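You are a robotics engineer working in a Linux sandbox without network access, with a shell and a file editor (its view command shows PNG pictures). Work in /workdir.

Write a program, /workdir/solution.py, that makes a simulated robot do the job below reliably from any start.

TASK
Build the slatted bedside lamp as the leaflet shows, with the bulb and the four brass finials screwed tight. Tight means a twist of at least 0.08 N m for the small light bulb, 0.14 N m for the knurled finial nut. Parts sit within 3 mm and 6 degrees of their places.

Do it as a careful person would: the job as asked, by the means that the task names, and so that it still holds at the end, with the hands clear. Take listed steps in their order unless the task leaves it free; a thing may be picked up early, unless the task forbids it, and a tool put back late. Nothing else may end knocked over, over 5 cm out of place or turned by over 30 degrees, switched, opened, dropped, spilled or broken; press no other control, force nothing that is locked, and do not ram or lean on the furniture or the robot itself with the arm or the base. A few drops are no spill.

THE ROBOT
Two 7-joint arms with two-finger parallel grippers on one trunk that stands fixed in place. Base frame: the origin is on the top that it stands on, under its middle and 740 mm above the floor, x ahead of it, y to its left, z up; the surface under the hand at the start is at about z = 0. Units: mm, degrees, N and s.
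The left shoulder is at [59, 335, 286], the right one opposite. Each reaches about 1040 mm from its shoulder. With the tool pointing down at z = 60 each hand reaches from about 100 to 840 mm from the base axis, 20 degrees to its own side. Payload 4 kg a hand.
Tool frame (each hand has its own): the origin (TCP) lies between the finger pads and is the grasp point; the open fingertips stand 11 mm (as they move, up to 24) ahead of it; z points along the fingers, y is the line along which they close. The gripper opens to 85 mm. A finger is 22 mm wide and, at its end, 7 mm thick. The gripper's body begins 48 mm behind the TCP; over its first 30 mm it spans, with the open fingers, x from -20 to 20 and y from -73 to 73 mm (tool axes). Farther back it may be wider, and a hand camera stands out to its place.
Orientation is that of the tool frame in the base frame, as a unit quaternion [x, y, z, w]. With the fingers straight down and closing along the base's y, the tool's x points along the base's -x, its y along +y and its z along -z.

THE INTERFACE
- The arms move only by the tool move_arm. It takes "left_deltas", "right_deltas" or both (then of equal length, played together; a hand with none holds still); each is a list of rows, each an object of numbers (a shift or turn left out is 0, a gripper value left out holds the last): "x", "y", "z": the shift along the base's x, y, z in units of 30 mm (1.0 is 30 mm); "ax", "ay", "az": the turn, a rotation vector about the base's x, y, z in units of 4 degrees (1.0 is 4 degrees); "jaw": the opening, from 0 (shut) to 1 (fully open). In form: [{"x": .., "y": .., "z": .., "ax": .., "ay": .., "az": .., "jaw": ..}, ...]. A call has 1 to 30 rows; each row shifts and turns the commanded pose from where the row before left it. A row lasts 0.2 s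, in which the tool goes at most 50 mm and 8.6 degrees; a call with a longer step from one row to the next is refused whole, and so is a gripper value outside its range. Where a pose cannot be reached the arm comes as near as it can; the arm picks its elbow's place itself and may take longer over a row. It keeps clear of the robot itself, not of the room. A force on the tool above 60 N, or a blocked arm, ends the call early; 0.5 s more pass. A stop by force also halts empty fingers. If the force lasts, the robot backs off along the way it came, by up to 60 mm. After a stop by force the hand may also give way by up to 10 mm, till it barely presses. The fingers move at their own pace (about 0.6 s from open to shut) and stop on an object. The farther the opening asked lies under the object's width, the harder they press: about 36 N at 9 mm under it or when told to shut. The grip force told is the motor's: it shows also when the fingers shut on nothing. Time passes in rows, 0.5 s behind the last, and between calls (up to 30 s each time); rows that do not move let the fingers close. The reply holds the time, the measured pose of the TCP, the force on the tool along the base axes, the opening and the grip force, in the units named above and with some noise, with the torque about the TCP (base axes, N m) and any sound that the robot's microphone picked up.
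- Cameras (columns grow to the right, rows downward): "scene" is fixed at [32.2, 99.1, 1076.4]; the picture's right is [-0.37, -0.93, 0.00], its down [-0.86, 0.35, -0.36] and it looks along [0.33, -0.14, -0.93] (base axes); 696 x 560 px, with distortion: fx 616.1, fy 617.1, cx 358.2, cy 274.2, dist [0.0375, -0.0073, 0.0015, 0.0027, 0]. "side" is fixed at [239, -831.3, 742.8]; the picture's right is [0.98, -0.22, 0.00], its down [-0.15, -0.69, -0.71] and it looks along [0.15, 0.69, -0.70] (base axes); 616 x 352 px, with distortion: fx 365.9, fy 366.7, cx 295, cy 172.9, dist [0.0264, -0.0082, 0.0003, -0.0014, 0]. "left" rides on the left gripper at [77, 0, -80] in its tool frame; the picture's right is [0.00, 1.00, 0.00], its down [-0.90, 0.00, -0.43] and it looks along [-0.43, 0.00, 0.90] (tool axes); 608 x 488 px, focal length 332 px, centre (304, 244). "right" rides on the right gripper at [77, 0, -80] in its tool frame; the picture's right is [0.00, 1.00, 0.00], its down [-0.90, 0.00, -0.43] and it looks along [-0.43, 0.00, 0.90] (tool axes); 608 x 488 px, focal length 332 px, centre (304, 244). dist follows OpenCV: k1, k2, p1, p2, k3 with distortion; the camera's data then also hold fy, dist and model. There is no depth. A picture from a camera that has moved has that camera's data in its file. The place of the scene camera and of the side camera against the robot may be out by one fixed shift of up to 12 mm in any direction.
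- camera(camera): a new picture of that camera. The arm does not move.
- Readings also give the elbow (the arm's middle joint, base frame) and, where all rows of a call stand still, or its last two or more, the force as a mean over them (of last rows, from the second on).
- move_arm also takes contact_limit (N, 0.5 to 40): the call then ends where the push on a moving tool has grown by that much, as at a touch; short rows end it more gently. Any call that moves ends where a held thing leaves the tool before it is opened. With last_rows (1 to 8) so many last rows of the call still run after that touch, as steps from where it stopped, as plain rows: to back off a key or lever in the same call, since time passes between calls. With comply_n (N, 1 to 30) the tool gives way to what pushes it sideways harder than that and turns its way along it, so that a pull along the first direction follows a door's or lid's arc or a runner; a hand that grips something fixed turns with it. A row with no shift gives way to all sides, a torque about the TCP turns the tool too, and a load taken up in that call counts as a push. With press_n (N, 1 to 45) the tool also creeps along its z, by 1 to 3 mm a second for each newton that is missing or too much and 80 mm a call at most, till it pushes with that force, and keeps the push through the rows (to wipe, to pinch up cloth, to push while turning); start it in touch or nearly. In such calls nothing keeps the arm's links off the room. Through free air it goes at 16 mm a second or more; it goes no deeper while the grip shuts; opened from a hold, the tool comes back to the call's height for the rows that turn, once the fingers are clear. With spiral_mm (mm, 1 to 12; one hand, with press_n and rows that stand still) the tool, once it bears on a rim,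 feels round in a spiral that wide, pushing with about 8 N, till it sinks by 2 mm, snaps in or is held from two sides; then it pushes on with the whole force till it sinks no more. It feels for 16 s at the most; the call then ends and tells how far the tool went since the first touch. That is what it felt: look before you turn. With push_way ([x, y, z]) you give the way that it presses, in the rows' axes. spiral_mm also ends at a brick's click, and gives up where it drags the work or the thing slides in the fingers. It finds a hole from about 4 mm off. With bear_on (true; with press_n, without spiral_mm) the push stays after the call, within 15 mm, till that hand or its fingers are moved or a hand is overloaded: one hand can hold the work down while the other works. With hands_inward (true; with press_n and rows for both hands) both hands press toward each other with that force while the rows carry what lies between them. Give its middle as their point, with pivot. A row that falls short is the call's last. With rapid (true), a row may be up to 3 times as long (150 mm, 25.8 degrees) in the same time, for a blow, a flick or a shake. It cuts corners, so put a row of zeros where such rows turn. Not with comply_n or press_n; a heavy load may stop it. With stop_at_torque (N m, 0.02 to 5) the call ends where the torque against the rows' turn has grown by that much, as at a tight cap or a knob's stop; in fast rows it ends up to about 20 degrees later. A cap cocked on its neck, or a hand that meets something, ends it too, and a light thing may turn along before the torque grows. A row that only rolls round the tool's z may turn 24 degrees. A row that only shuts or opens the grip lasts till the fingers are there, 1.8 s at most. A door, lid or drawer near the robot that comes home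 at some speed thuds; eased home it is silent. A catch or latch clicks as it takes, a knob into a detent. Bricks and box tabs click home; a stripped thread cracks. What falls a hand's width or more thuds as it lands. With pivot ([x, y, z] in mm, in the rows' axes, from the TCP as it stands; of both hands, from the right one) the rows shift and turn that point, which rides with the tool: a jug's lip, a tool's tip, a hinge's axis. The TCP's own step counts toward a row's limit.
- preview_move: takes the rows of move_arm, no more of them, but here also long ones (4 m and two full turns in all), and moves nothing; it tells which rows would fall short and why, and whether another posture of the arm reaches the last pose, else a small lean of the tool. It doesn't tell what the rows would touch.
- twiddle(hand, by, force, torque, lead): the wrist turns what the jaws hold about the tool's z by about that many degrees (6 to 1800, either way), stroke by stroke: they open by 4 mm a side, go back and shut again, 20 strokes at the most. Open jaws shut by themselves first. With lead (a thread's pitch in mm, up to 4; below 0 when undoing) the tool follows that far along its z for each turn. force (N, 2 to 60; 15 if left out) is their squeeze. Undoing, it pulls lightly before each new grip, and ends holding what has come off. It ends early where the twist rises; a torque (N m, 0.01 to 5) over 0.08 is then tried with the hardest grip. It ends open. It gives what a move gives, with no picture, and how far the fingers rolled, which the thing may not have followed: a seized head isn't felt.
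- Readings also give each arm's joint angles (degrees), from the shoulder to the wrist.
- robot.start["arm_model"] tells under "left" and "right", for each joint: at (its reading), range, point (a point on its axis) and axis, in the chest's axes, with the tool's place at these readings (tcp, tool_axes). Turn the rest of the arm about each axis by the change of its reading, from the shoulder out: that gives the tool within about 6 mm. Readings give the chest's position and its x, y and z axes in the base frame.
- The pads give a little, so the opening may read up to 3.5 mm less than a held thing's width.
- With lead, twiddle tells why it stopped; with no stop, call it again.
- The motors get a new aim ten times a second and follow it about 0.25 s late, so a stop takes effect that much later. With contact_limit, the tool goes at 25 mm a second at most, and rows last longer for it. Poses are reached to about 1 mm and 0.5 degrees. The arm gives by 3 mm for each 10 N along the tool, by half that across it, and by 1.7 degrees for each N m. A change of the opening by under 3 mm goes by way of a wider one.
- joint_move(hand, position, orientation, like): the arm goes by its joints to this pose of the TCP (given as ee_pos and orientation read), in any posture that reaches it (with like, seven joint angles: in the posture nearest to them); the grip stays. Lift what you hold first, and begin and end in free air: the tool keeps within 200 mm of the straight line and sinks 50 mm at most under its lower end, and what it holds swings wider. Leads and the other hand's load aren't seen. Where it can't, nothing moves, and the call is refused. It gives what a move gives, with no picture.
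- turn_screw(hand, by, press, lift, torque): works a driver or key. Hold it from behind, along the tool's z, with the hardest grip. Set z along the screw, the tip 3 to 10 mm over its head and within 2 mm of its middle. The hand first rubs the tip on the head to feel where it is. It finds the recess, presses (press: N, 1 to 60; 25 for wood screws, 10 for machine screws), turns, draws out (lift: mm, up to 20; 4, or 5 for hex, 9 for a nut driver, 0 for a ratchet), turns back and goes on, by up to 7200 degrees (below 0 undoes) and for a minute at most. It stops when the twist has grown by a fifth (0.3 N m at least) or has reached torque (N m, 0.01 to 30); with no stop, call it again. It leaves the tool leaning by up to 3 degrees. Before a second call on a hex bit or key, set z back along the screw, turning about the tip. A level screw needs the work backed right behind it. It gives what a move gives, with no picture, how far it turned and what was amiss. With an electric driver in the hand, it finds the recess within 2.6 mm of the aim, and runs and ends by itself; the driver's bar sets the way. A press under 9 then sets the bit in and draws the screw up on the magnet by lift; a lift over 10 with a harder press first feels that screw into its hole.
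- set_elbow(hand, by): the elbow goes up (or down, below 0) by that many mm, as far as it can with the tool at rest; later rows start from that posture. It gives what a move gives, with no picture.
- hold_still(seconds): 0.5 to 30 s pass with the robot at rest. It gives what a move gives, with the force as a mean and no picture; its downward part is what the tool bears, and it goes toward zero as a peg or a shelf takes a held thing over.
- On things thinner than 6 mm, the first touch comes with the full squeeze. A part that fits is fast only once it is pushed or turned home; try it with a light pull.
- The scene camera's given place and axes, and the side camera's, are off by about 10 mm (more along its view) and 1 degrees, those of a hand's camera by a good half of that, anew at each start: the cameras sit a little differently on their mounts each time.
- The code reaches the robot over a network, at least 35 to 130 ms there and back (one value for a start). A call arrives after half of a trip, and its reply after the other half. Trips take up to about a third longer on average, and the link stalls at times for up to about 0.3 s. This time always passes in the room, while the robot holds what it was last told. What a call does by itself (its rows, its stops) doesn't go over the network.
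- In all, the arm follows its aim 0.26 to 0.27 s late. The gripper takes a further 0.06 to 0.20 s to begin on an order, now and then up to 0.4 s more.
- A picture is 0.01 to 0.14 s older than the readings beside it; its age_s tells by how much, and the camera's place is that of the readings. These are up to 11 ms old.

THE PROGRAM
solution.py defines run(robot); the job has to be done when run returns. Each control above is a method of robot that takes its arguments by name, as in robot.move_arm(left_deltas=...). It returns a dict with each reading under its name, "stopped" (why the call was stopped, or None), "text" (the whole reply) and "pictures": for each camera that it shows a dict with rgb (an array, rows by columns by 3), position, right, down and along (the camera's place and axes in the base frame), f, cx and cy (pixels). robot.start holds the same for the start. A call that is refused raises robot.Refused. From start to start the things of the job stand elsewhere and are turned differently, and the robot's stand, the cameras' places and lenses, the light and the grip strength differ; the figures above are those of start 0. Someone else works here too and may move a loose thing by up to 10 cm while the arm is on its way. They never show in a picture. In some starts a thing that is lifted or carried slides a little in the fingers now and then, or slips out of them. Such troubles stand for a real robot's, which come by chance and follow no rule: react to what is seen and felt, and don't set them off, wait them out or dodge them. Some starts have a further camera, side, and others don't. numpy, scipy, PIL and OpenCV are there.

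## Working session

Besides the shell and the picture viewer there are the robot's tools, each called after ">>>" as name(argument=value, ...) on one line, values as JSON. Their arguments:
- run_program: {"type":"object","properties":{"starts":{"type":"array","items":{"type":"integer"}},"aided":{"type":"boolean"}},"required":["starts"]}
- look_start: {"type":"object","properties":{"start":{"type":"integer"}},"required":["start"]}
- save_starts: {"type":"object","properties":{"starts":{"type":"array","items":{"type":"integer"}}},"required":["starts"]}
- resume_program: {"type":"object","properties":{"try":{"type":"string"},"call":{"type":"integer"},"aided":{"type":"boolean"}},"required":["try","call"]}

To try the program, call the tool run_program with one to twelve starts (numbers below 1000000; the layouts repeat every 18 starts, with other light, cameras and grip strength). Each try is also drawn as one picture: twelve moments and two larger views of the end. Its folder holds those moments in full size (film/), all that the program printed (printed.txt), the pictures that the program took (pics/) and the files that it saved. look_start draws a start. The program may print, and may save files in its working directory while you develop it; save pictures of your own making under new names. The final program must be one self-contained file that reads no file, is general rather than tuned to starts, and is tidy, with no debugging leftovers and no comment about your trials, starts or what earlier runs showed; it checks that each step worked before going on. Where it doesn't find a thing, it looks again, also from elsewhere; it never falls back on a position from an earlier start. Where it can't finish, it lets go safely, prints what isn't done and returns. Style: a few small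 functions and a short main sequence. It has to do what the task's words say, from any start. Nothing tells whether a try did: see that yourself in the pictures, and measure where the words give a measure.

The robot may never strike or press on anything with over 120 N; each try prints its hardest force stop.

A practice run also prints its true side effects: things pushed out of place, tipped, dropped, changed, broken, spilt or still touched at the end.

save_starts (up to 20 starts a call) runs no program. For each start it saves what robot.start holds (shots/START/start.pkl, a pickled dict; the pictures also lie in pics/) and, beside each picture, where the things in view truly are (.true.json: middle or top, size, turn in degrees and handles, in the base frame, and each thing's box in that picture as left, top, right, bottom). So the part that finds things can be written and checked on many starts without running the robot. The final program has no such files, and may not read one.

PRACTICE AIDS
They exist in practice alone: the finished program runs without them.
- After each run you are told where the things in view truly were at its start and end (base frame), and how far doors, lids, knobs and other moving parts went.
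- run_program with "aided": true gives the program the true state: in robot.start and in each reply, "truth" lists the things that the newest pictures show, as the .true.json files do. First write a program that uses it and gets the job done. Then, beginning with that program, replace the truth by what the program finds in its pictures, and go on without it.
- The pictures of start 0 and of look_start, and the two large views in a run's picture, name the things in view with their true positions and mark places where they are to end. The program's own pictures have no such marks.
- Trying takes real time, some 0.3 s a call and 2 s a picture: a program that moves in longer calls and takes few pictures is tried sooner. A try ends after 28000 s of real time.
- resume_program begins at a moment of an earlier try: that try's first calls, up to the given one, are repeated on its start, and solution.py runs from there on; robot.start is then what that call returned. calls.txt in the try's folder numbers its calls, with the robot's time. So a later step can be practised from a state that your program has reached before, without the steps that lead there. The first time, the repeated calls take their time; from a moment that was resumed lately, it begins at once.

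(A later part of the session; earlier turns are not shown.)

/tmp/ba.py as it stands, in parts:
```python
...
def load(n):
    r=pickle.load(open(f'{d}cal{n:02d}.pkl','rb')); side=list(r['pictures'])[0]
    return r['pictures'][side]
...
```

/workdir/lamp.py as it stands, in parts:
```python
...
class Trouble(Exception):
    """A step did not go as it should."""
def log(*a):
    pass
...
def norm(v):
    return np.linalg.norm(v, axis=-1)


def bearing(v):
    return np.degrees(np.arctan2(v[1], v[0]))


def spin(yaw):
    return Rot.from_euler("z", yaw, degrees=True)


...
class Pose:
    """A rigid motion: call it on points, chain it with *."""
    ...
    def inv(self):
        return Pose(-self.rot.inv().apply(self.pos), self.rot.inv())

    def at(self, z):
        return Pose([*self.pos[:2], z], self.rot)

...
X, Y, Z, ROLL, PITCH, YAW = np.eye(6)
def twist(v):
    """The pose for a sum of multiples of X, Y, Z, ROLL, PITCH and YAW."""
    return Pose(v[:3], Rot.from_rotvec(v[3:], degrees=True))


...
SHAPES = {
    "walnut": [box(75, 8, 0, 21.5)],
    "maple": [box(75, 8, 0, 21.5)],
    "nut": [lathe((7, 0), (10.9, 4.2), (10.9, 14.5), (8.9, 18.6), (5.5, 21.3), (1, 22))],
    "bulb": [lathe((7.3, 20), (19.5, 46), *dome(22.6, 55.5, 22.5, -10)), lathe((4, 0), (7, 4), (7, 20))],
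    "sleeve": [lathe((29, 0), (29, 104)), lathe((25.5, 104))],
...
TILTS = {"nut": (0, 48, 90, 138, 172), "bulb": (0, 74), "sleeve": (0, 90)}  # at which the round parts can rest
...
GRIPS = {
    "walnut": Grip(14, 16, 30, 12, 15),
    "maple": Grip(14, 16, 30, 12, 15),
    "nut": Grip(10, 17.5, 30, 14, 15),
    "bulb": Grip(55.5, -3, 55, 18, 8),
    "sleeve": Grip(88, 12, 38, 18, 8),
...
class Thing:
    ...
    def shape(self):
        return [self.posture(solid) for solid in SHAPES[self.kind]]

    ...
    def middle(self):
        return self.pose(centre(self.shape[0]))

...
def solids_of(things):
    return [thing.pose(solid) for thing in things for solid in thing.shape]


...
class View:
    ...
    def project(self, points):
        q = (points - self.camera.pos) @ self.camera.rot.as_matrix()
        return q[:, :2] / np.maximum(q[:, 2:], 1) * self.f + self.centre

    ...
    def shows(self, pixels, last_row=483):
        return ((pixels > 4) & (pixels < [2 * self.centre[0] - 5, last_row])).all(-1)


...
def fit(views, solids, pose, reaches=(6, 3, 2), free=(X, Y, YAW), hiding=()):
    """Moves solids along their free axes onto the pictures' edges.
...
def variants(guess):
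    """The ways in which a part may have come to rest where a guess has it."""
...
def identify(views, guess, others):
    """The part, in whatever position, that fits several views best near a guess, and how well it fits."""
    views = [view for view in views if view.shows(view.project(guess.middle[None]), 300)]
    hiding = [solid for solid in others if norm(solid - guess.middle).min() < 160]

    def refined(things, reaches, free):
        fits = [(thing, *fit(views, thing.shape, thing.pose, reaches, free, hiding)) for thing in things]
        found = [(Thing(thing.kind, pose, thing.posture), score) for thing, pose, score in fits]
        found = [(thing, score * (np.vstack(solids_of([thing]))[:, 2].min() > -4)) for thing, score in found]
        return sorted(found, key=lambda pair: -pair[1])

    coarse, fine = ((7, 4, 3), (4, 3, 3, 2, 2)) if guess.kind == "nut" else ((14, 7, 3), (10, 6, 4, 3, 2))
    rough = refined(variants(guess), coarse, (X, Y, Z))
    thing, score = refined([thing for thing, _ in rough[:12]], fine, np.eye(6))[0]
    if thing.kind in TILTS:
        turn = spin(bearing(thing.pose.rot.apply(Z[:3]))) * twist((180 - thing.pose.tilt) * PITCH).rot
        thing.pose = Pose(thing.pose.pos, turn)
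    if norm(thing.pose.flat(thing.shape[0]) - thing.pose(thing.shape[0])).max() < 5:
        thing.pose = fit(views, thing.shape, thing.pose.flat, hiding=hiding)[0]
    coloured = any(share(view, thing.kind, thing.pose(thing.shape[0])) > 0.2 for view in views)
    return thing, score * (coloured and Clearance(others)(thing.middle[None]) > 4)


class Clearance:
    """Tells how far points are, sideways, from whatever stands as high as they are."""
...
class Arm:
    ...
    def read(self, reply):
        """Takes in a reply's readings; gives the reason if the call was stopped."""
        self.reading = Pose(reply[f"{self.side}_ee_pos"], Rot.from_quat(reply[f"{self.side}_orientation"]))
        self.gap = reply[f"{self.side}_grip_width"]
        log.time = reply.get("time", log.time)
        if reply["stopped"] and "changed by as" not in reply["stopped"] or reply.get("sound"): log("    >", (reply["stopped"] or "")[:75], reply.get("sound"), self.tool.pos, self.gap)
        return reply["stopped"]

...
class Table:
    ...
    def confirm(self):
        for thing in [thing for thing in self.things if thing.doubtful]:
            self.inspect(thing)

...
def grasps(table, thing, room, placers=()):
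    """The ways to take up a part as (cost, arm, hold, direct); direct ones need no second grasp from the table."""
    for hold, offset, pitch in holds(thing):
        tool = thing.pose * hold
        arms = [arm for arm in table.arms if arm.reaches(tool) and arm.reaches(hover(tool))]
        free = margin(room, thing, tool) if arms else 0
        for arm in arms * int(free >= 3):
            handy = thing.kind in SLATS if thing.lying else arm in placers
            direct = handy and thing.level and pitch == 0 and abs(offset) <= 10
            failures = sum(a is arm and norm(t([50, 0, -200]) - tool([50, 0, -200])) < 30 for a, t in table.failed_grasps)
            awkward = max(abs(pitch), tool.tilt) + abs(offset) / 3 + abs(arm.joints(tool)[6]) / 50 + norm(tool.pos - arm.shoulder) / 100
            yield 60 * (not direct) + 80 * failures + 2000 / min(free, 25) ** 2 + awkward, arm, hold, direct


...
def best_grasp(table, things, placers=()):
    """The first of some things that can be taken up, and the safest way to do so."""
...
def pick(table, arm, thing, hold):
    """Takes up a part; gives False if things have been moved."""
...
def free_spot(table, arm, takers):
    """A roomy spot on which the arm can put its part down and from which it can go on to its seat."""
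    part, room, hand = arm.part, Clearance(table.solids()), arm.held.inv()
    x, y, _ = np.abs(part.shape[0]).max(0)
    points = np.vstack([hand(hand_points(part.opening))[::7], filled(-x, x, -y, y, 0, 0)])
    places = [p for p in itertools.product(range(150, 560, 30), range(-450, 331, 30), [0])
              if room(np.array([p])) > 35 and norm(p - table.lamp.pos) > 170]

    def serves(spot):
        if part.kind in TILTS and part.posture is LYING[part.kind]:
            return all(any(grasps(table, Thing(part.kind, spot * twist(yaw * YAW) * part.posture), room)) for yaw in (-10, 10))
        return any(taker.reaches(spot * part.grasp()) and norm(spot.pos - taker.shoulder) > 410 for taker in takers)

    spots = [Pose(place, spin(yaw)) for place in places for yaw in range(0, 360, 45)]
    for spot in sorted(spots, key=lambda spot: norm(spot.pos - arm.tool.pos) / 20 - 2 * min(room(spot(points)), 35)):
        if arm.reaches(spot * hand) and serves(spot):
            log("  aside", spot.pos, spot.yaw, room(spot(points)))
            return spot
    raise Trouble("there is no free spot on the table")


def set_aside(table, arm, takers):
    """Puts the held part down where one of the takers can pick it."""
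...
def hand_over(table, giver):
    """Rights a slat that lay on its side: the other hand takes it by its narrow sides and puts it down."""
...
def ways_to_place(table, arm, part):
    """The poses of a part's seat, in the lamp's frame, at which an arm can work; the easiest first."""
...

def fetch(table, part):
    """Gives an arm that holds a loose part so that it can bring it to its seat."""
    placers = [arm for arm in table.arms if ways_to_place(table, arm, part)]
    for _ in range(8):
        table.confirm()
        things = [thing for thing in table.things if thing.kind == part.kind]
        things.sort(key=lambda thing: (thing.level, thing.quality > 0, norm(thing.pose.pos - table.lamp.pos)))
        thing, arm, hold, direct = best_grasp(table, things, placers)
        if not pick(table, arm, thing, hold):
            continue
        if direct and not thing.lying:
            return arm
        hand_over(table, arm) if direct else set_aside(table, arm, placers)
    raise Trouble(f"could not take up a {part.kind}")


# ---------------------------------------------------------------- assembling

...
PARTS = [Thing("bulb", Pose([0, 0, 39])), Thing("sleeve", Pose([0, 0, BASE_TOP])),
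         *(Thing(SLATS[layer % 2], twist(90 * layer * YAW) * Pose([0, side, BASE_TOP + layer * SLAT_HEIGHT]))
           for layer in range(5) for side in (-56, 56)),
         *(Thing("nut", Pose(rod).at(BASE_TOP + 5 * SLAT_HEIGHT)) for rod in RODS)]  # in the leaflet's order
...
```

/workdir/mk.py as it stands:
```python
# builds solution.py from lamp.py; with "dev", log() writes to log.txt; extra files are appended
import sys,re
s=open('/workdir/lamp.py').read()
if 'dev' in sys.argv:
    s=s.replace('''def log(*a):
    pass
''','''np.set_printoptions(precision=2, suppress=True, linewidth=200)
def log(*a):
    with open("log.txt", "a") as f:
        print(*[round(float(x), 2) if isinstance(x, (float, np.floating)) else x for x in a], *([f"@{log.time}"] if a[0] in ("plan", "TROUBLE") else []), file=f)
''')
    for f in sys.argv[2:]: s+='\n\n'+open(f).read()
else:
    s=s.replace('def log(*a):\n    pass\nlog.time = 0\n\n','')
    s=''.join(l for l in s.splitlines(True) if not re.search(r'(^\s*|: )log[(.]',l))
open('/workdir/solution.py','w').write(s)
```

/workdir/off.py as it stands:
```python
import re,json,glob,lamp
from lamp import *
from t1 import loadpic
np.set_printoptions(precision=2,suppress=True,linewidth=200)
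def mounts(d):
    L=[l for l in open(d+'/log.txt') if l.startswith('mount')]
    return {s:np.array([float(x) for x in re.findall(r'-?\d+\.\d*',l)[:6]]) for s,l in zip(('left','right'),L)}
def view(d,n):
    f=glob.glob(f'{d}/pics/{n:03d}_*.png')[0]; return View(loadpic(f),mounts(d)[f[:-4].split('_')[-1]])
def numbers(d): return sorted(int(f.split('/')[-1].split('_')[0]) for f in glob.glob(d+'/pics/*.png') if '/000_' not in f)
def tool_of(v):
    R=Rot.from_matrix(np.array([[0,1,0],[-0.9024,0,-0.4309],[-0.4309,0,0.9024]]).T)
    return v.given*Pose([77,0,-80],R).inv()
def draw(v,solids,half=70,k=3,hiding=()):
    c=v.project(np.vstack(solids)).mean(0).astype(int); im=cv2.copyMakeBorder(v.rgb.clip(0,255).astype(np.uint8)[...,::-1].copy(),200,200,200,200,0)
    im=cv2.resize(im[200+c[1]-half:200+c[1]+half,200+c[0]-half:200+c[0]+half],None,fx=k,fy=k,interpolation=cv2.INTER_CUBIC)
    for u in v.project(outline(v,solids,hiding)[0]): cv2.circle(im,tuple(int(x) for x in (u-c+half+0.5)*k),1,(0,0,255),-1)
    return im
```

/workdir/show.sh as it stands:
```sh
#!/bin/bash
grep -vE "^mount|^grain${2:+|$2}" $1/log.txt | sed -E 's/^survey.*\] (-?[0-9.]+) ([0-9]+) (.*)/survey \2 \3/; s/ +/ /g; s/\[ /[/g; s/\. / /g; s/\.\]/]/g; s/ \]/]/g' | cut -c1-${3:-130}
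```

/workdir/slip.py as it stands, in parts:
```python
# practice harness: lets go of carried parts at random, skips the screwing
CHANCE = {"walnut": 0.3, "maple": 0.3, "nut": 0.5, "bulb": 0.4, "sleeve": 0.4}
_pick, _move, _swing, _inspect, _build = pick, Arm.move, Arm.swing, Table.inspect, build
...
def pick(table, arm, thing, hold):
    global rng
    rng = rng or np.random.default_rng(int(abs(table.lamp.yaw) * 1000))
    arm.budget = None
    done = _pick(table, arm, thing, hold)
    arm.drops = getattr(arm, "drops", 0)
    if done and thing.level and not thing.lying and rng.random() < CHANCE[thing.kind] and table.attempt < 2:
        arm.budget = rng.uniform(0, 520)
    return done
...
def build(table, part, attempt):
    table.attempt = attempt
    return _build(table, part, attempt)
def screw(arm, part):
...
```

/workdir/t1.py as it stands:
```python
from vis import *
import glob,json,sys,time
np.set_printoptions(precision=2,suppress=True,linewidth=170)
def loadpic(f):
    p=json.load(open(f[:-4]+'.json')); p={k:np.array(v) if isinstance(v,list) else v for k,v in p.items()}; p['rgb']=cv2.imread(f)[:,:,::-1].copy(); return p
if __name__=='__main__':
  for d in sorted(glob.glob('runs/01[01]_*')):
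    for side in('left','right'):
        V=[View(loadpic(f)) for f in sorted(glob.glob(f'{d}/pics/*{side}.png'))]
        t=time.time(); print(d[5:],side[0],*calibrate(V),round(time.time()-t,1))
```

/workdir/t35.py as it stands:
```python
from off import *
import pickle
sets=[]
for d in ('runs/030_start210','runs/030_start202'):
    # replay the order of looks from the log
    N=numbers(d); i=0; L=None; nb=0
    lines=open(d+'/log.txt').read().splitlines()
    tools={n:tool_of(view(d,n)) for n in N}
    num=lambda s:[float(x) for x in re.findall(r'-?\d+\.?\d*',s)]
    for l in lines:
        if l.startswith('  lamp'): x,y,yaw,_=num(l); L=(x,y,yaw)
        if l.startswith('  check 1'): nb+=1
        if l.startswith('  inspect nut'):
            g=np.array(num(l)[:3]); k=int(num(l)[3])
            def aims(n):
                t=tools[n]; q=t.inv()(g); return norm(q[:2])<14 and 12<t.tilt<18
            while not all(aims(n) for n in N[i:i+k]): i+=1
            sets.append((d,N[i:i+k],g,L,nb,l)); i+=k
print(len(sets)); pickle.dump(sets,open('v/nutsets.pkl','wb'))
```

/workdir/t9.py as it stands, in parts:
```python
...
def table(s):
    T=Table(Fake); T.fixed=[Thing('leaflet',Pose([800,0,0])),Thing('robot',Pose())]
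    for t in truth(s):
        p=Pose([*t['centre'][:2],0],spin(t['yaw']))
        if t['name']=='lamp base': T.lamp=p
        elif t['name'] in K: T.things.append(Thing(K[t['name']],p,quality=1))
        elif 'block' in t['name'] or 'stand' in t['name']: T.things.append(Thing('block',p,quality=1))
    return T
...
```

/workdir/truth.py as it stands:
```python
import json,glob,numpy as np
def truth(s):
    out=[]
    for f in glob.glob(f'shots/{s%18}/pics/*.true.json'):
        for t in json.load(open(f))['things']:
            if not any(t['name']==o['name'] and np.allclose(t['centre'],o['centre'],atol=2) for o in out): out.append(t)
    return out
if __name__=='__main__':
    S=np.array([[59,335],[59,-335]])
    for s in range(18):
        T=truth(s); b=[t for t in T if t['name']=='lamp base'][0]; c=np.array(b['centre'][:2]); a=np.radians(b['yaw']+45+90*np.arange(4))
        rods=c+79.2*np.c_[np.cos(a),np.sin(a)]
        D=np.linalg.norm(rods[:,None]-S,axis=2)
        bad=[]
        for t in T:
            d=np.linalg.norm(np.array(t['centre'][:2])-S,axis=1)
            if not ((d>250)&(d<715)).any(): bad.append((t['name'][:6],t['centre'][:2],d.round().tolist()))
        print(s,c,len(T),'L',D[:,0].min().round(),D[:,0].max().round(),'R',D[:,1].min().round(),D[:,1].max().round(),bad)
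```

```bash
cd /workdir && python - <<'E'
s=open('lamp.py').read()
a='for arm in arms * int(free >= 3):'
assert a in s
s=s.replace(a,'for arm in arms * int(free >= (2 if thing.lying else 3)):')
open('lamp.py','w').write(s)
s=open('slip.py').read()
s=s.replace('{"walnut": 0.3, "maple": 0.3, "nut": 0.5, "bulb": 0.4, "sleeve": 0.4}','{"walnut": 0.08, "maple": 0.08, "nut": 0.75, "bulb": 0.15, "sleeve": 0.15}')
s=s.replace('table.attempt < 2','table.attempt < 1').replace('uniform(0, 520)','uniform(0, 600)')
s=s.replace('    return _build(table, part, attempt)','    return attempt < 4 and _build(table, part, attempt)')
open('slip.py','w').write(s)
E
python mk.py dev slip.py
```

```text
(no output)
```

>>> run_program(starts=[120,123,125], aided=true)

```text
start 120: the program ran to its end; ended at 818 s after 489 calls; force stops 0; side effects: none; picture: runs/033_start120/film.png
truly, at the start (base frame, mm): lamp base middle [268.0, -140.0, 75.0], turned 90.0 degrees; frosted sleeve middle [571.0, -388.0, 52.0], turned -134.0 degrees; walnut slat middle [398.0, 316.0, 11.0], turned 39.0 degrees; walnut slat middle [216.0, 141.0, 11.0], turned 2.0 degrees; maple slat middle [408.0, -581.0, 11.0], turned 180.0 degrees; maple slat middle [203.0, -400.0, 11.0], turned 169.0 degrees; walnut slat middle [257.0, 210.0, 11.0], turned -13.0 degrees; walnut slat middle [299.0, 98.0, 11.0], turned -5.0 degrees; maple slat middle [573.0, -288.0, 11.0], turned 179.0 degrees; maple slat middle [375.0, -299.0, 11.0], turned -166.0 degrees; walnut slat middle [287.0, 34.0, 11.0], turned 4.0 degrees; walnut slat middle [328.0, -28.0, 11.0], turned -4.0 degrees; small light bulb middle [513.0, -149.0, 39.0], turned 149.0 degrees; knurled finial nut middle [409.0,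 -105.0, 11.0], turned 162.0 degrees; knurled finial nut middle [415.0, -153.0, 11.0], turned 160.0 degrees; knurled finial nut middle [423.0, 156.0, 11.0], turned -93.0 degrees
truly, at the end (base frame, mm): lamp base middle [268.0, -140.0, 75.0], turned 90.0 degrees; frosted sleeve middle [274.0, -218.0, 82.0], turned -135.0 degrees; walnut slat middle [398.0, 316.0, 11.0], turned 39.0 degrees; walnut slat middle [216.0, 141.0, 11.0], turned 2.0 degrees; maple slat middle [408.0, -581.0, 11.0], turned 180.0 degrees; maple slat middle [203.0, -400.0, 11.0], turned 169.0 degrees; walnut slat middle [257.0, 210.0, 11.0], turned -13.0 degrees; walnut slat middle [299.0, 98.0, 11.0], turned -5.0 degrees; maple slat middle [573.0, -288.0, 11.0], turned 179.0 degrees; maple slat middle [375.0, -299.0, 11.0], turned -166.0 degrees; walnut slat middle [287.0, 34.0, 11.0], turned 4.0 degrees; walnut slat middle [328.0, -28.0, 11.0], turned -4.0 degrees; small light bulb middle [268.0, -140.0, 84.0], turned -177.0 degrees; knurled finial nut middle [409.0, -105.0, 11.0], turned 162.0 degrees; knurled finial nut middle [415.0, -153.0, 11.0], turned 160.0 degrees; knurled finial nut middle [423.0, 156.0, 11.0], turned -93.0 degrees
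Not mounted: sleeve
Not mounted: walnut
Not mounted: walnut
Not mounted: maple
Not mounted: maple
Not mounted: walnut
Not mounted: walnut
Not mounted: maple
Not mounted: maple
Not mounted: walnut
Not mounted: walnut
Not mounted: nut
Not mounted: nut
Not mounted: nut
Not mounted: nut

start 123: the program ran to its end; ended at 2808 s after 1666 calls; force stops 0; side effects: none; picture: runs/033_start123/film.png
truly, at the start (base frame, mm): lamp base middle [352.0, -87.0, 75.0], turned 4.0 degrees; frosted sleeve middle [413.0, -378.0, 52.0], turned -59.0 degrees; walnut slat middle [395.0, 195.0, 11.0], turned 176.0 degrees; walnut slat middle [423.0, 360.0, 11.0], turned -169.0 degrees; maple slat middle [575.0, -346.0, 11.0], turned -159.0 degrees; maple slat middle [272.0, -290.0, 11.0], turned -162.0 degrees; walnut slat middle [269.0, 290.0, 11.0], turned -166.0 degrees; walnut slat middle [535.0, -78.0, 11.0], turned 175.0 degrees; maple slat middle [177.0, -27.0, 11.0], turned 81.0 degrees; maple slat middle [193.0, -411.0, 11.0], turned 2.0 degrees; walnut slat middle [348.0, 146.0, 11.0], turned 7.0 degrees; walnut slat middle [319.0, 66.0, 11.0], turned -17.0 degrees; small light bulb middle [570.0, -236.0, 39.0], turned 91.0 degrees; knurled finial nut middle [520.0, 238.0, 11.0], turned 72.0 degrees; knurled finial nut middle [190.0, 230.0, 11.0], turned 89.0 degrees; knurled finial nut middle [520.0, 65.0, 11.0], turned -148.0 degrees
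truly, at the end (base frame, mm): lamp base middle [352.0, -87.0, 75.0], turned 4.0 degrees; frosted sleeve middle [351.0, -87.0, 82.0], turned -41.0 degrees; walnut slat middle [356.0, -143.0, 85.0], turned 4.0 degrees; walnut slat middle [348.0, -32.0, 129.0], turned -176.0 degrees; maple slat middle [296.0, -91.0, 107.0], turned -86.0 degrees; maple slat middle [296.0, -91.0, 63.0], turned -86.0 degrees; walnut slat middle [355.0, -143.0, 129.0], turned -176.0 degrees; walnut slat middle [348.0, -31.0, 41.0], turned -176.0 degrees; maple slat middle [408.0, -83.0, 63.0], turned 94.0 degrees; maple slat middle [407.0, -84.0, 107.0], turned 94.0 degrees; walnut slat middle [347.0, -32.0, 85.0], turned 4.0 degrees; walnut slat middle [356.0, -143.0, 41.0], turned 4.0 degrees; small light bulb middle [352.0, -87.0, 84.0], turned 139.0 degrees; knurled finial nut middle [300.0, -147.0, 156.0], turned 97.0 degrees; knurled finial nut middle [411.0, -139.0, 156.0], turned -95.0 degrees; knurled finial nut middle [292.0, -35.0, 156.0], turned -58.0 degrees

start 125: the program ran to its end; ended at 682 s after 385 calls; force stops 0; side effects: none; picture: runs/033_start125/film.png
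truly, at the start (base frame, mm): lamp base middle [358.0, -283.0, 75.0], turned -1.0 degrees; frosted sleeve middle [554.0, -567.0, 52.0], turned -81.0 degrees; walnut slat middle [445.0, 205.0, 11.0], turned 124.0 degrees; walnut slat middle [243.0, 89.0, 11.0], turned -11.0 degrees; maple slat middle [145.0, -508.0, 11.0], turned -34.0 degrees; maple slat middle [263.0, -656.0, 11.0], turned 52.0 degrees; walnut slat middle [310.0, 226.0, 11.0], turned 96.0 degrees; walnut slat middle [357.0, -13.0, 11.0], turned -2.0 degrees; maple slat middle [257.0, -410.0, 11.0], turned -1.0 degrees; maple slat middle [318.0, -489.0, 11.0], turned 23.0 degrees; walnut slat middle [294.0, -147.0, 11.0], turned 12.0 degrees; walnut slat middle [181.0, -67.0, 11.0], turned -11.0 degrees; small light bulb middle [494.0, -367.0, 39.0], turned 16.0 degrees; knurled finial nut middle [487.0, -100.0, 11.0], turned -15.0 degrees; knurled finial nut middle [370.0, 27.0, 11.0], turned 58.0 degrees; knurled finial nut middle [499.0, 8.0, 11.0], turned 12.0 degrees
truly, at the end (base frame, mm): lamp base middle [358.0, -283.0, 75.0], turned -1.0 degrees; frosted sleeve middle [554.0, -567.0, 52.0], turned -81.0 degrees; walnut slat middle [445.0, 205.0, 11.0], turned 124.0 degrees; walnut slat middle [243.0, 89.0, 11.0], turned -11.0 degrees; maple slat middle [145.0, -508.0, 11.0], turned -34.0 degrees; maple slat middle [263.0, -656.0, 11.0], turned 52.0 degrees; walnut slat middle [310.0, 226.0, 11.0], turned 96.0 degrees; walnut slat middle [357.0, -13.0, 11.0], turned -2.0 degrees; maple slat middle [256.0, -410.0, 11.0], turned -1.0 degrees; maple slat middle [318.0, -489.0, 11.0], turned 23.0 degrees; walnut slat middle [294.0, -147.0, 11.0], turned 12.0 degrees; walnut slat middle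 [181.0, -67.0, 11.0], turned -11.0 degrees; small light bulb middle [413.0, -451.0, 17.0], turned -156.0 degrees; knurled finial nut middle [487.0, -100.0, 11.0], turned -15.0 degrees; knurled finial nut middle [370.0, 27.0, 11.0], turned 58.0 degrees; knurled finial nut middle [499.0, 8.0, 11.0], turned 12.0 degrees
Not mounted: bulb
Not mounted: sleeve
Not mounted: walnut
Not mounted: walnut
Not mounted: maple
Not mounted: maple
Not mounted: walnut
Not mounted: walnut
Not mounted: maple
Not mounted: maple
Not mounted: walnut
Not mounted: walnut
Not mounted: nut
Not mounted: nut
Not mounted: nut
Not mounted: nut
```

```bash
cd /workdir; for s in 120 123 125; do echo == $s; ./show.sh runs/033_start$s "seen|  at |lower|twiddle|pressed|lamp |check 1|held|rose to|lined|sank|slide|plan (walnut|maple) .*True" 130; done
```

```text
== 120
survey 17 []
plan bulb [513 -149] right -154 True 9 [0 0 53] 0 41.08 @76.9
 in [-0.17 0.35] -180
plan sleeve [571 -388] right -185 True 9 [0 0 100] 0 265.18 @159.5
DROP sleeve [248 -242 274]
TROUBLE dropped @193.9
survey 15 ['sleeve']
 check 6 [-0.18 0.15 -0.68] 0.16
 search sleeve [274 -219 60]0.35 [271 -218 82]0.43 [391 215 46]0.17 [406 256 47]0.19 [222 -194 50]0.25 [403 267 52]0.16
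 inspect sleeve [271 -218 82] 4 False [274 -219 73] 0 0.32
 TRUTH [([274.0, -218.0, 82.0], 0)]
 inspect sleeve [274 -219 60] 4 False [274 -219 76] 0 0.41
 TRUTH [([274.0, -218.0, 82.0], 0)]
TROUBLE no suitable part is in sight and in reach @394.6
survey 15 ['sleeve']
 check 6 [-0.07 0.15 -0.46] 0.15
 search sleeve [274 -219 83]0.85 [388 216 41]0.16 [274 -219 83]0.91 [221 -193 35]0.23 [391 270 23]0.00 [379 198 32]0.18
 inspect sleeve [274 -219 83] 4 False [274 -219 77] 0 0.42
 TRUTH [([274.0, -218.0, 82.0], 0)]
 inspect sleeve [274 -219 83] 4 False [274 -219 78] 0 0.44
 TRUTH [([274.0, -218.0, 82.0], 0)]
TROUBLE no suitable part is in sight and in reach @598.8
survey 15 ['sleeve']
 check 6 [-0.22 0.09 -0.95] 0.15
 search sleeve [274 -219 82]0.95 [404 258 60]0.14 [274 -219 82]0.95 [428 243 44]0.13 [409 241 57]0.15 [388 209 50]0.16
 inspect sleeve [274 -219 82] 4 False [274 -219 76] 0 0.38
 TRUTH [([274.0, -218.0, 82.0], 0)]
 inspect sleeve [274 -219 82] 4 False [274 -219 74] 0 0.33
 TRUTH [([274.0, -218.0, 82.0], 0)]
TROUBLE no suitable part is in sight and in reach @805.5
== 123
survey 17 []
plan bulb [569 -236] right -164 True 9 [0 0 52] 0 122.16 @78.6
 in [-0.09 0.67] -176
plan sleeve [412 -378] right -192 True 7 [0 0 100] 0 148.98 @158.1
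 in [0.71 0.36] -176
plan maple [271 -290] right -162 False 82 [4 0 30] 15 61.41 @377.9
 aside [300 -270 0] -225.0 41.46
DROP maple [247 -79 203]
TROUBLE dropped @454.8
survey 11 ['maple']
 check 6 [0.02 -0.92 7.61] 0.13
 search maple [146 -87 8]0.92 [408 -84 108]0.49 [405 286 36]0.09 [372 278 3]0.00 [422 -77 20]0.00 [408 -84 108]0.52 [417 -98 66]0.
 inspect maple [146 -87 8] 3 True [147 -87 8] 0 0.95
 TRUTH [([147.0, -87.0, 8.0], 90)]
plan mapleL [147 -87] right -100 True 11 [0 0 30] 0 16.81 @631.8
 taken 16.1 [0.6 -0.09 0.05]
 aside [540 -60 0] 90.0 37.24
 refused [539.71 -115.61 280] 0.07
DROP walnut [395 196 210]
TROUBLE dropped @839.0
survey 9 ['walnut']
 check 6 [1.44 0.74 5.6] 0.16
 search walnut [398 182 8]0.70 [313 -87 90]0.42 [296 -92 62]0.00 [341 -20 29]0.00 [372 -52 101]0.54 [387 -63 82]0.37 [352 -157 30]
 inspect walnut [398 182 8] 6 True [398 181 8] 0 0.95
 TRUTH [([397.0, 182.0, 8.0], 90)]
plan walnutL [398 181] left -149 True 9 [0 0 30] 0 58.65 @1044.5
 taken 15.8 [0.09 0.35 0.14]
 aside [420 150 0] 0.0 40.11
 refused [365.04 149.4 280] 0.29
plan maple [192 -411] right -178 False 91 [-34 -0 30] 15 105.63 @1232.4
 aside [330 -450 0] 45.0 146.05
DROP maple [305 -475 230]
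TROUBLE dropped @1262.5
survey 8 []
 inspect maple [322 -440 11] 4 False [322 -440 11] 0 0.93
 TRUTH [([323.0, -440.0, 11.0], 180)]
plan nut [430 87] left -208 True 8 [0 0 28] 0 28.27 @1549.7
 in [0.01 -0.56] -266
plan nut [521 65] left -237 True 10 [0 0 28] 0 34.38 @1612.1
DROP nut [233 -36 280]
TROUBLE dropped @1645.5
survey 4 []
 inspect nut [227 -9 11] 4 False [228 -10 10] 82 0.8
 TRUTH [([228.0, -9.0, 11.0], 85)]
plan nutT [228 -10] right -70 False 176 [-19 -0 22] 32 5.73 @1764.3
 aside [210 90 0] -180.0 40.11
 inspect nut [210 89 11] 4 False [212 90 11] 0 0.92
 TRUTH [([212.0, 90.0, 11.0], 0)]
plan nut [212 90] left -214 True 8 [0 0 28] 0 25.78 @1859.8
 in [-0.52 0.3] -266
plan nut [191 229] right -106 True 10 [0 0 28] 0 43.94 @1927.4
DROP nut [156 10 281]
TROUBLE dropped @1962.9
survey 3 []
 inspect nut [258 -71 11] 5 False [260 -71 8] 94 0.43
 TRUTH [([256.0, -70.0, 11.0], 0)]
 check 6 [0.09 0.9 -0.14] 0.15
 search nut [387 -70 11]0.00 [315 -59 11]0.00 [258 -70 13]0.85 [314 -79 11]0.00 [471 -240 11]0.00
 inspect nut [258 -70 13] 5 False [261 -71 15] 46 0.41
 TRUTH [([256.0, -70.0, 11.0], 0)]
plan nut [520 238] left -234 True 9 [0 0 28] 0 31.51 @2200.2
 in [-0.08 0.19] -266
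TROUBLE no suitable part is in sight and in reach @2271.3
survey 2 []
 inspect nut [258 -70 11] 5 False [258 -70 7] 98 0.48
 TRUTH [([256.0, -70.0, 11.0], 0)]
 check 6 [0.53 0.57 0.46] 0.15
 search nut [386 -69 11]0.00 [314 -66 11]0.00 [259 -71 12]0.87 [472 -240 11]0.00
 inspect nut [259 -71 12] 5 False [261 -71 16] 58 0.37
 TRUTH [([256.0, -70.0, 11.0], 0)]
TROUBLE no suitable part is in sight and in reach @2499.8
survey 2 []
 inspect nut [256 -68 11] 5 False [256 -71 8] 178 0.68
 TRUTH [([256.0, -70.0, 11.0], 0)]
plan nutL [256 -71] right 0 False 343 [-13 0 30] 15 5.73 @2631.6
 aside [180 0 0] -90.0 42.97
 inspect nut [180 -1 8] 3 False [181 1 11] 0 0.92
 TRUTH [([180.0, 1.0, 11.0], 0)]
plan nut [181 1] left -252 True 8 [0 0 28] 0 36.97 @2720.2
 spiral 147.04
 in [-1.53 0.24] -266
== 125
survey 17 []
plan bulb [495 -367] right -190 True 8 [0 0 53] 0 42.97 @84.9
DROP bulb [331 -412 250]
TROUBLE dropped @126.4
survey 16 ['bulb']
 check 5 [-0.23 0.09 2] 0.21
 search bulb [409 -443 20]0.76 [401 116 31]0.13 [424 171 22]0.19 [412 -393 26]0.00 [391 73 55]0.18 [388 61 54]0.17 [394 118 23]0.1
 inspect bulb [409 -443 20] 6 False [409 -443 20] 73 0.7
 TRUTH [([413.0, -451.0, 17.0], 74)]
TROUBLE no suitable part is in sight and in reach @317.4
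survey 17 []
 inspect bulb [403 -442 49] 6 False [409 -443 20] 73 0.71
 TRUTH [([413.0, -451.0, 17.0], 74)]
TROUBLE no suitable part is in sight and in reach @456.3
survey 16 ['bulb']
 check 5 [0.35 0.58 1] 0.21
 search bulb [410 -442 21]0.76 [418 176 43]0.18 [409 -392 25]0.00 [475 142 43]0.19 [419 203 36]0.17 [404 63 27]0.15
 inspect bulb [410 -442 21] 6 False [409 -443 20] 73 0.68
 TRUTH [([413.0, -451.0, 17.0], 74)]
plan bulbLT [409 -444] right -248 False 433 [9 -3 38] 22 2.87 @647.9
TROUBLE no suitable part is in sight and in reach @671.2
```

```bash
cd /workdir && cat > t39.py <<'E'
from off import *
def group(d,g,k,skip=0):
    N=numbers(d); T={n:tool_of(view(d,n)) for n in N}
    aims=lambda n: norm(T[n].inv()(g)[:2])<16 and 12<T[n].tilt<18
    G=[N[i:i+k] for i in range(len(N)-k) if all(map(aims,N[i:i+k])) and not aims(N[i-1])]
    return G[skip]
if __name__=='__main__':
  rows=[]
  for d,g,k,th,L,nb,half,z in (('runs/033_start120',[274,-218,82],4,Thing('sleeve',Pose([274,-218,30])),Pose([268,-140,0],spin(90)),1,150,1),('runs/033_start123',[258,-70,11],5,Thing('nut',Pose([256.5,-70,0])),Pose([352,-87,0],spin(4)),14,50,3)):
    ns=group(d,np.array(g,float),k); V=[view(d,n) for n in ns]; hid=[L(s) for s in SHAPES['base']+solids_of(PARTS[:nb])]
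    print(ns,[fit([v],th.shape,th.pose,(3,2),(X,Y),hid)[1] for v in V], fit(V,th.shape,th.pose,(3,2),(X,Y,Z),hid)[1])
    ims=[draw(v,solids_of([th]),half,z,hid) for v in V]; ims+= [ims[0]*0]*(5-k); rows.append(np.hstack(ims))
  cv2.imwrite('v/a33.png',np.vstack(rows))
E
python t39.py
```

```text
[226, 232, 237, 242] [np.float64(1.0), np.float64(0.994475138121547), np.float64(0.9947368421052631), np.float64(0.9893617021276596)] 0.8738127544097694
[1310, 1315, 1320, 1325, 1330] [0, 0, np.float64(0.25), np.float64(0.7), np.float64(0.7333333333333333)] 0.6758620689655173
```

View /workdir/v/a33.png

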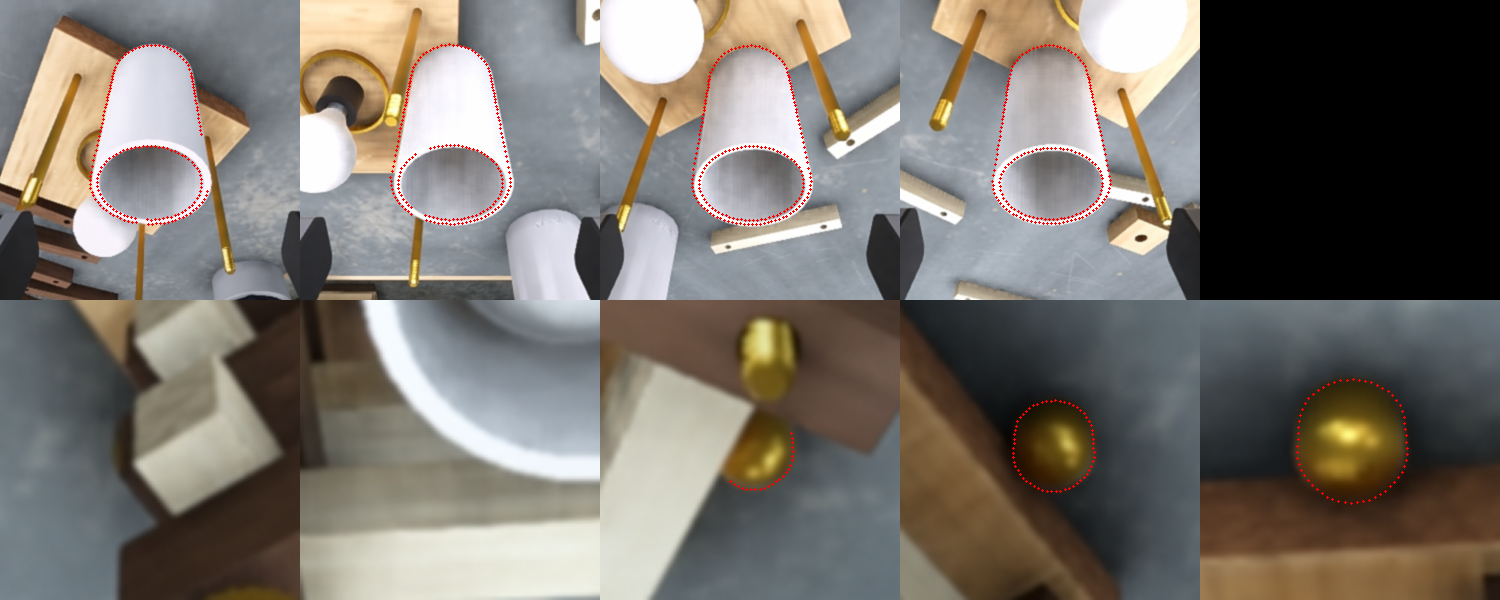

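```bash
cd /workdir && sed -i "s#('runs/030_start210','runs/030_start202')#('runs/030_start210','runs/030_start202','runs/033_start123')#; s/norm(q\[:2\])<14/norm(q[:2])<15/" t35.py && python - <<'E'
s=open('t35.py').read()
s=s.replace("while not all(aims(n) for n in N[i:i+k]): i+=1","while not all(aims(n) for n in N[i:i+k]): i+=1")
open('t35.py','w').write(s)
E
python t35.py
cat > t36.py <<'E'
from off import *
import pickle,sys,time
S=pickle.load(open('v/nutsets.pkl','rb'))
def ident(views, guess, others, mode):
    views = [view for view in views if view.shows(view.project(guess.middle[None]), 300)]
    hiding = [solid for solid in others if norm(solid - guess.middle).min() < 160]
    def refined(things, reaches, free):
        fits = [(thing, *fit(views, thing.shape, thing.pose, reaches, free, hiding)) for thing in things]
        found = [(Thing(thing.kind, pose, thing.posture), score) for thing, pose, score in fits]
        found = [(thing, score * (np.vstack(solids_of([thing]))[:, 2].min() > -4)) for thing, score in found]
        return sorted(found, key=lambda pair: -pair[1])
    R1=(7,4,3)
    if mode:
        grid=[Thing('nut',Pose(guess.middle+[x,y,0]).at(0)) for x in range(-9,10,3) for y in range(-9,10,3)]
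        guess=refined(grid,(3,3),(X,Y))[0][0]; R1=(4,3) if mode==1 else (3,3)
    rough = refined(variants(guess), R1, (X, Y, Z))
    return refined([thing for thing, _ in rough[:12]], (4,3,3,2,2), np.eye(6))[0]
part=int(sys.argv[1])
for d,ns,g,L,nb,l in S[part::2]:
    V=[view(d,n) for n in ns]; Lp=Pose([L[0],L[1],0],spin(L[2])); others=[Lp(s) for s in SHAPES['base']+solids_of(PARTS[:nb])]
    G=Thing('nut',Pose(g).at(0)); o=[]
    for mode in (0,1,2):
        t0=time.time(); t,s=ident(V,G,others,mode); a=t.pose.rot.apply([0,0,1])
        o.append('%s %3.0f %4.0f %.2f'%(t.middle.round(),180-t.pose.tilt,bearing(a),s))
    print(d[-3:],g[:2],len(ns),' | '.join(o),flush=True)
E
(python t36.py 0 > v/o0.txt & python t36.py 1 > v/o1.txt; wait); cat v/o0.txt v/o1.txt | sort | sed -E 's/ +/ /g; s/\.( |\])/\1/g' | grep -v "202 \[ 5[34]. -35"
```

```text
38
123 [180 -1] 3 [181 1 11] 3 26 0.57 | [181 1 8] 177 -158 0.58 | [181 1 8] 178 -161 0.58
123 [210 89] 4 [212 90 10] 1 -99 0.92 | [212 90 10] 1 -99 0.92 | [212 90 10] 1 -108 0.91
123 [227 -9] 4 [228 -10 10] 82 109 0.77 | [228 -10 10] 82 110 0.79 | [228 -10 11] 84 110 0.80
123 [256 -68] 5 [256 -71 8] 179 -67 0.67 | [256 -71 8] 178 -119 0.67 | [256 -71 8] 179 -19 0.68
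123 [258 -70] 5 [260 -72 19] 176 94 0.37 | [256 -71 8] 177 -130 0.69 | [256 -71 8] 178 -131 0.70
123 [258 -70] 5 [261 -71 15] 52 -123 0.40 | [256 -71 8] 179 -5 0.54 | [256 -71 8] 180 7 0.57
123 [258 -71] 5 [261 -70 9] 158 70 0.42 | [256 -71 8] 176 -134 0.66 | [256 -71 8] 178 -141 0.65
123 [259 -71] 5 [261 -72 17] 155 143 0.39 | [256 -71 8] 178 -57 0.73 | [256 -71 8] 179 -99 0.73
202 [ 542 -360] 5 [ 543 -362 11] 136 -86 0.63 | [ 543 -362 11] 137 -85 0.63 | [ 543 -362 11] 136 -85 0.63
202 [ 542 -450] 5 [ 541 -450 11] 2 35 0.94 | [ 541 -450 11] 1 83 0.93 | [ 541 -450 11] 1 75 0.93
202 [ 544 -362] 5 [ 543 -361 10] 89 90 0.87 | [ 543 -361 10] 91 88 0.87 | [ 543 -361 10] 90 88 0.89
202 [ 682 -318] 2 [ 681 -316 11] 89 98 0.91 | [ 681 -316 11] 85 100 0.92 | [ 681 -316 11] 89 98 0.91
202 [391 89] 6 [388 90 10] 93 -1 0.82 | [388 90 10] 90 -1 0.85 | [388 90 10] 94 -1 0.84
202 [405 98] 6 [404 99 10] 86 68 0.86 | [404 99 10] 86 68 0.85 | [404 99 10] 86 68 0.86
202 [509 3] 4 [510 -0 11] 93 90 0.91 | [510 -0 10] 93 90 0.90 | [510 -0 11] 94 89 0.89
202 [510 -1] 4 [510 -1 11] 89 -173 0.66 | [510 -1 11] 93 -169 0.67 | [510 -1 11] 87 -170 0.65
202 [511 32] 5 [512 30 11] 94 89 0.87 | [512 30 11] 94 90 0.88 | [512 30 11] 94 90 0.89
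202 [537 12] 4 [536 12 11] 85 8 0.84 | [536 12 11] 86 8 0.84 | [536 12 11] 87 8 0.82
210 [ 356 -120] 6 [ 358 -116 11] 23 -180 0.68 | [ 359 -116 10] 97 -5 0.80 | [ 359 -116 11] 97 -5 0.77
210 [ 356 -124] 6 [ 359 -122 15] 66 153 0.44 | [ 358 -116 10] 95 174 0.83 | [ 359 -116 10] 96 -5 0.86
210 [ 357 -114] 6 [ 357 -116 10] 115 174 0.77 | [ 358 -116 10] 116 167 0.79 | [ 359 -116 10] 92 -6 0.78
210 [ 357 -116] 6 [ 357 -116 10] 112 173 0.81 | [ 358 -116 10] 111 173 0.83 | [ 357 -116 10] 108 173 0.83
210 [ 357 -119] 6 [ 353 -120 9] 151 -113 0.48 | [ 360 -116 11] 96 -6 0.83 | [ 359 -116 11] 96 -4 0.85
210 [ 357 -119] 6 [ 358 -116 10] 110 174 0.82 | [ 358 -116 10] 114 168 0.79 | [ 358 -116 10] 111 169 0.84
210 [ 357 -119] 6 [ 359 -116 10] 96 -8 0.83 | [ 359 -116 10] 94 -5 0.80 | [ 359 -116 10] 95 -8 0.80
210 [ 358 -113] 6 [ 357 -114 10] 108 174 0.83 | [ 359 -114 10] 93 -8 0.80 | [ 359 -114 10] 93 -6 0.80
210 [ 358 -116] 6 [ 358 -116 10] 106 176 0.85 | [ 357 -116 10] 109 176 0.83 | [ 359 -116 10] 92 -7 0.84
210 [ 358 -118] 6 [ 358 -116 10] 108 173 0.83 | [ 359 -116 10] 95 -6 0.81 | [ 357 -116 10] 110 176 0.81
210 [ 358 -119] 6 [ 358 -116 10] 112 176 0.84 | [ 357 -116 10] 111 174 0.85 | [ 359 -116 10] 94 -7 0.86
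```

```bash
cd /workdir && cat > edit5.py <<'E'
s=open('lamp.py').read()
def rep(a,b,n=1):
    global s
    assert s.count(a)==n,(a,s.count(a))
    s=s.replace(a,b)
a=s.index('    def refined(things, reaches, free):'); b=s.index('    if thing.kind in TILTS:\n        turn')
s=s[:a]+'''    def refined(things, reaches, free):
        found = []
        for thing in things:
            pose, score = fit(views, thing.shape, thing.pose, reaches, free, hiding)
            lowest = pose(np.vstack(thing.shape))[:, 2].min()
            found.append((Thing(thing.kind, pose, thing.posture), score * (lowest > -4), min(abs(lowest), 4)))
        return sorted(found, key=lambda f: f[2] / 20 - f[1])

    near, coarse, fine = guess, (14, 7, 3), (10, 6, 4, 3, 2)
    if guess.kind == "nut":  # its highlights would lead a wide fit astray
        spots = (Thing("nut", Pose(guess.middle + shift).at(0)) for shift in np.mgrid[-9:10:3, -9:10:3, :1].T.reshape(-1, 3))
        near, coarse, fine = refined(spots, (3, 3), (X, Y))[0][0], (3, 3), (4, 3, 3, 2, 2)
    rough = refined(variants(near), coarse, (X, Y, Z))
    thing, score, _ = refined([guess] + [thing for thing, *_ in rough[:12]], fine, np.eye(6))[0]
'''+s[b:]
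rep('(2 if thing.lying else 3)','(2 if thing.lying and thing.kind == "nut" else 3)')
rep('''    places = [p for p in itertools.product(range(150, 560, 30), range(-450, 331, 30), [0])
              if room(np.array([p])) > 35 and norm(p - table.lamp.pos) > 170]
''','''    shunned = [table.lamp.pos] + [thing.middle for thing in table.things if not thing.level]
    places = [p for p in itertools.product(range(150, 560, 30), range(-450, 331, 30), [0])
              if room(np.array([p])) > 35 and norm(np.subtract(shunned, p)).min() > 170]
''')
a=s.index('def fetch(table, part)'); b=s.index('# ---------------------------------------------------------------- assembling')
s=s[:a]+'''def neighbours(table, things):
    """The other parts that may keep the hand from some things, the nearest first."""
    room = Clearance(solids_of(things))
    gaps = {t: room(np.linspace(*t.pose(t.shape[0][[0, -1]])) * [1, 1, 0]) for t in table.things if t.kind in GRIPS}
    return sorted((t for t in gaps if gaps[t] < 70 and t not in things), key=gaps.get)


def fetch(table, part):
    """Gives an arm that holds a loose part so that it can bring it to its seat."""
    placers = [arm for arm in table.arms if ways_to_place(table, arm, part)]
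    for _ in range(10):
        table.confirm()
        things = [thing for thing in table.things if thing.kind == part.kind]
        things.sort(key=lambda thing: (thing.level, thing.quality > 0, norm(thing.pose.pos - table.lamp.pos)))
        thing, arm, hold, direct = best_grasp(table, things + neighbours(table, things), placers)
        if not pick(table, arm, thing, hold):
            continue
        if direct and thing.lying:
            hand_over(table, arm)
        elif direct and thing in things:
            return arm
        else:
            set_aside(table, arm, placers if thing in things else table.arms)
    raise Trouble(f"could not take up a {part.kind}")


'''+s[b:]
open('lamp.py','w').write(s)
E
python edit5.py && cat > t40.py <<'E'
from off import *
from t39 import group
import pickle,sys
S=pickle.load(open('v/nutsets.pkl','rb'))
part=int(sys.argv[1])
if part==0:
    d='runs/033_start120'; V=[view(d,n) for n in group(d,np.array([274,-218,82.]),4)]; L=Pose([268,-140,0],spin(90))
    t,s=identify(V,Thing('sleeve',Pose([271,-218,30])),[L(s) for s in SHAPES['base']+solids_of(PARTS[:1])]); print(t.middle,t.pose.tilt,s)
for d,ns,g,L,nb,l in S[part::2]:
    V=[view(d,n) for n in ns]; Lp=Pose([L[0],L[1],0],spin(L[2])); others=[Lp(s) for s in SHAPES['base']+solids_of(PARTS[:nb])]
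    t,s=identify(V,Thing('nut',Pose(g).at(0)),others); a=t.pose.rot.apply([0,0,1])
    print(d[-3:],g[:2],len(ns),'%s %3.0f %4.0f %.2f'%(t.middle.round(),180-t.pose.tilt,bearing(a),s),t.level,flush=True)
E
(python t40.py 0 > v/o0.txt & python t40.py 1 > v/o1.txt; wait); cat v/o0.txt v/o1.txt | sort | sed -E 's/ +/ /g; s/\.( |\])/\1/g' | grep -v "202 \[ 5[34]. -35"
cat > t41.py <<'E'
from t9 import *
last=[]; lamp.log=lambda *a:print(*a); lamp.log.time=0
T=table(17); T.things=[t for t in T.things if t.kind!='bulb']
print(neighbours(T,[]))
for yaw in (-156,24):
    turn=spin(yaw)*twist(74*PITCH).rot; b=Thing('bulb',Pose(np.array([409,-443,20])-turn.apply([0,0,49]),turn)); T.things.append(b)
    t0=time.time(); n=neighbours(T,[b]); print([(t.kind,t.pose.pos) for t in n],time.time()-t0)
    best_grasp(T,[b]+n,T.arms); T.things.remove(b)
E
python t41.py
```

```text
123 [180 -1] 3 [181 2 11] 0 0 0.58 True
123 [210 89] 4 [212 90 11] 0 0 0.92 True
123 [227 -9] 4 [228 -10 11] 81 110 0.78 False
123 [256 -68] 5 [256 -71 11] 0 0 0.66 True
123 [258 -70] 5 [256 -71 8] 180 7 0.57 False
123 [258 -70] 5 [256 -71 11] 0 0 0.68 True
123 [258 -71] 5 [256 -71 8] 177 -124 0.65 False
123 [259 -71] 5 [256 -71 11] 0 0 0.68 True
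202 [ 542 -360] 5 [ 543 -362 11] 136 -87 0.63 False
202 [ 542 -450] 5 [ 541 -450 11] 0 0 0.93 True
202 [ 544 -362] 5 [ 543 -361 10] 90 88 0.89 False
202 [ 682 -318] 2 [ 681 -316 11] 89 98 0.91 False
202 [391 89] 6 [388 90 10] 94 -1 0.84 False
202 [405 98] 6 [404 99 10] 88 68 0.86 False
202 [509 3] 4 [510 -0 11] 91 90 0.89 False
202 [510 -1] 4 [510 -1 11] 87 -170 0.65 False
202 [511 32] 5 [512 30 11] 91 90 0.88 False
202 [537 12] 4 [536 12 11] 85 8 0.85 False
210 [ 356 -120] 6 [ 359 -116 11] 97 -5 0.77 False
210 [ 356 -124] 6 [ 359 -116 10] 96 -5 0.86 False
210 [ 357 -114] 6 [ 359 -116 10] 92 -6 0.78 False
210 [ 357 -116] 6 [ 358 -116 10] 113 172 0.83 False
210 [ 357 -119] 6 [ 358 -116 10] 100 176 0.78 False
210 [ 357 -119] 6 [ 358 -116 10] 109 172 0.83 False
210 [ 357 -119] 6 [ 359 -116 11] 96 -4 0.85 False
210 [ 358 -113] 6 [ 359 -114 10] 93 -6 0.80 False
210 [ 358 -116] 6 [ 359 -116 10] 92 -7 0.84 False
210 [ 358 -118] 6 [ 358 -116 10] 111 173 0.84 False
210 [ 358 -119] 6 [ 359 -116 10] 94 -7 0.86 False
[ 273.9 -219.34 82.66] 179.98276957314812 0.8507462686567164
[]
[('maple', array([ 318., -489.,    0.])), ('maple', array([ 257., -410.,    0.]))] 0.14800667762756348
plan bulbT [ 409. -443.] right 24 False 109 [-9.  0. 56.] 34 20.9187
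[('maple', array([ 318., -489.,    0.])), ('maple', array([ 257., -410.,    0.]))] 0.08275222778320312
plan bulbT [ 409. -443.] right -152 False 112 [-16.   0.  58.] 36 16.8108/workdir/lamp.py:530: RuntimeWarning: overflow encountered in scalar multiply
  return CELL * self.layers[tuple(cells.T)].min()
```

```bash
cd /workdir && sed -i 's/return CELL \* self.layers\[tuple(cells.T)\].min()/return CELL * min(self.layers[tuple(cells.T)].min(), 300)/' lamp.py && sed -i 's/for yaw in (-156,24)/for yaw in (117,)/' t41.py && python t41.py && python mk.py dev
```

```text
[]
[('maple', array([ 318., -489.,    0.])), ('maple', array([ 257., -410.,    0.]))] 0.08462309837341309
plan bulbLT [ 410. -443.] right -239 False 231 [10.  3. 39.] 33 8.2158
```

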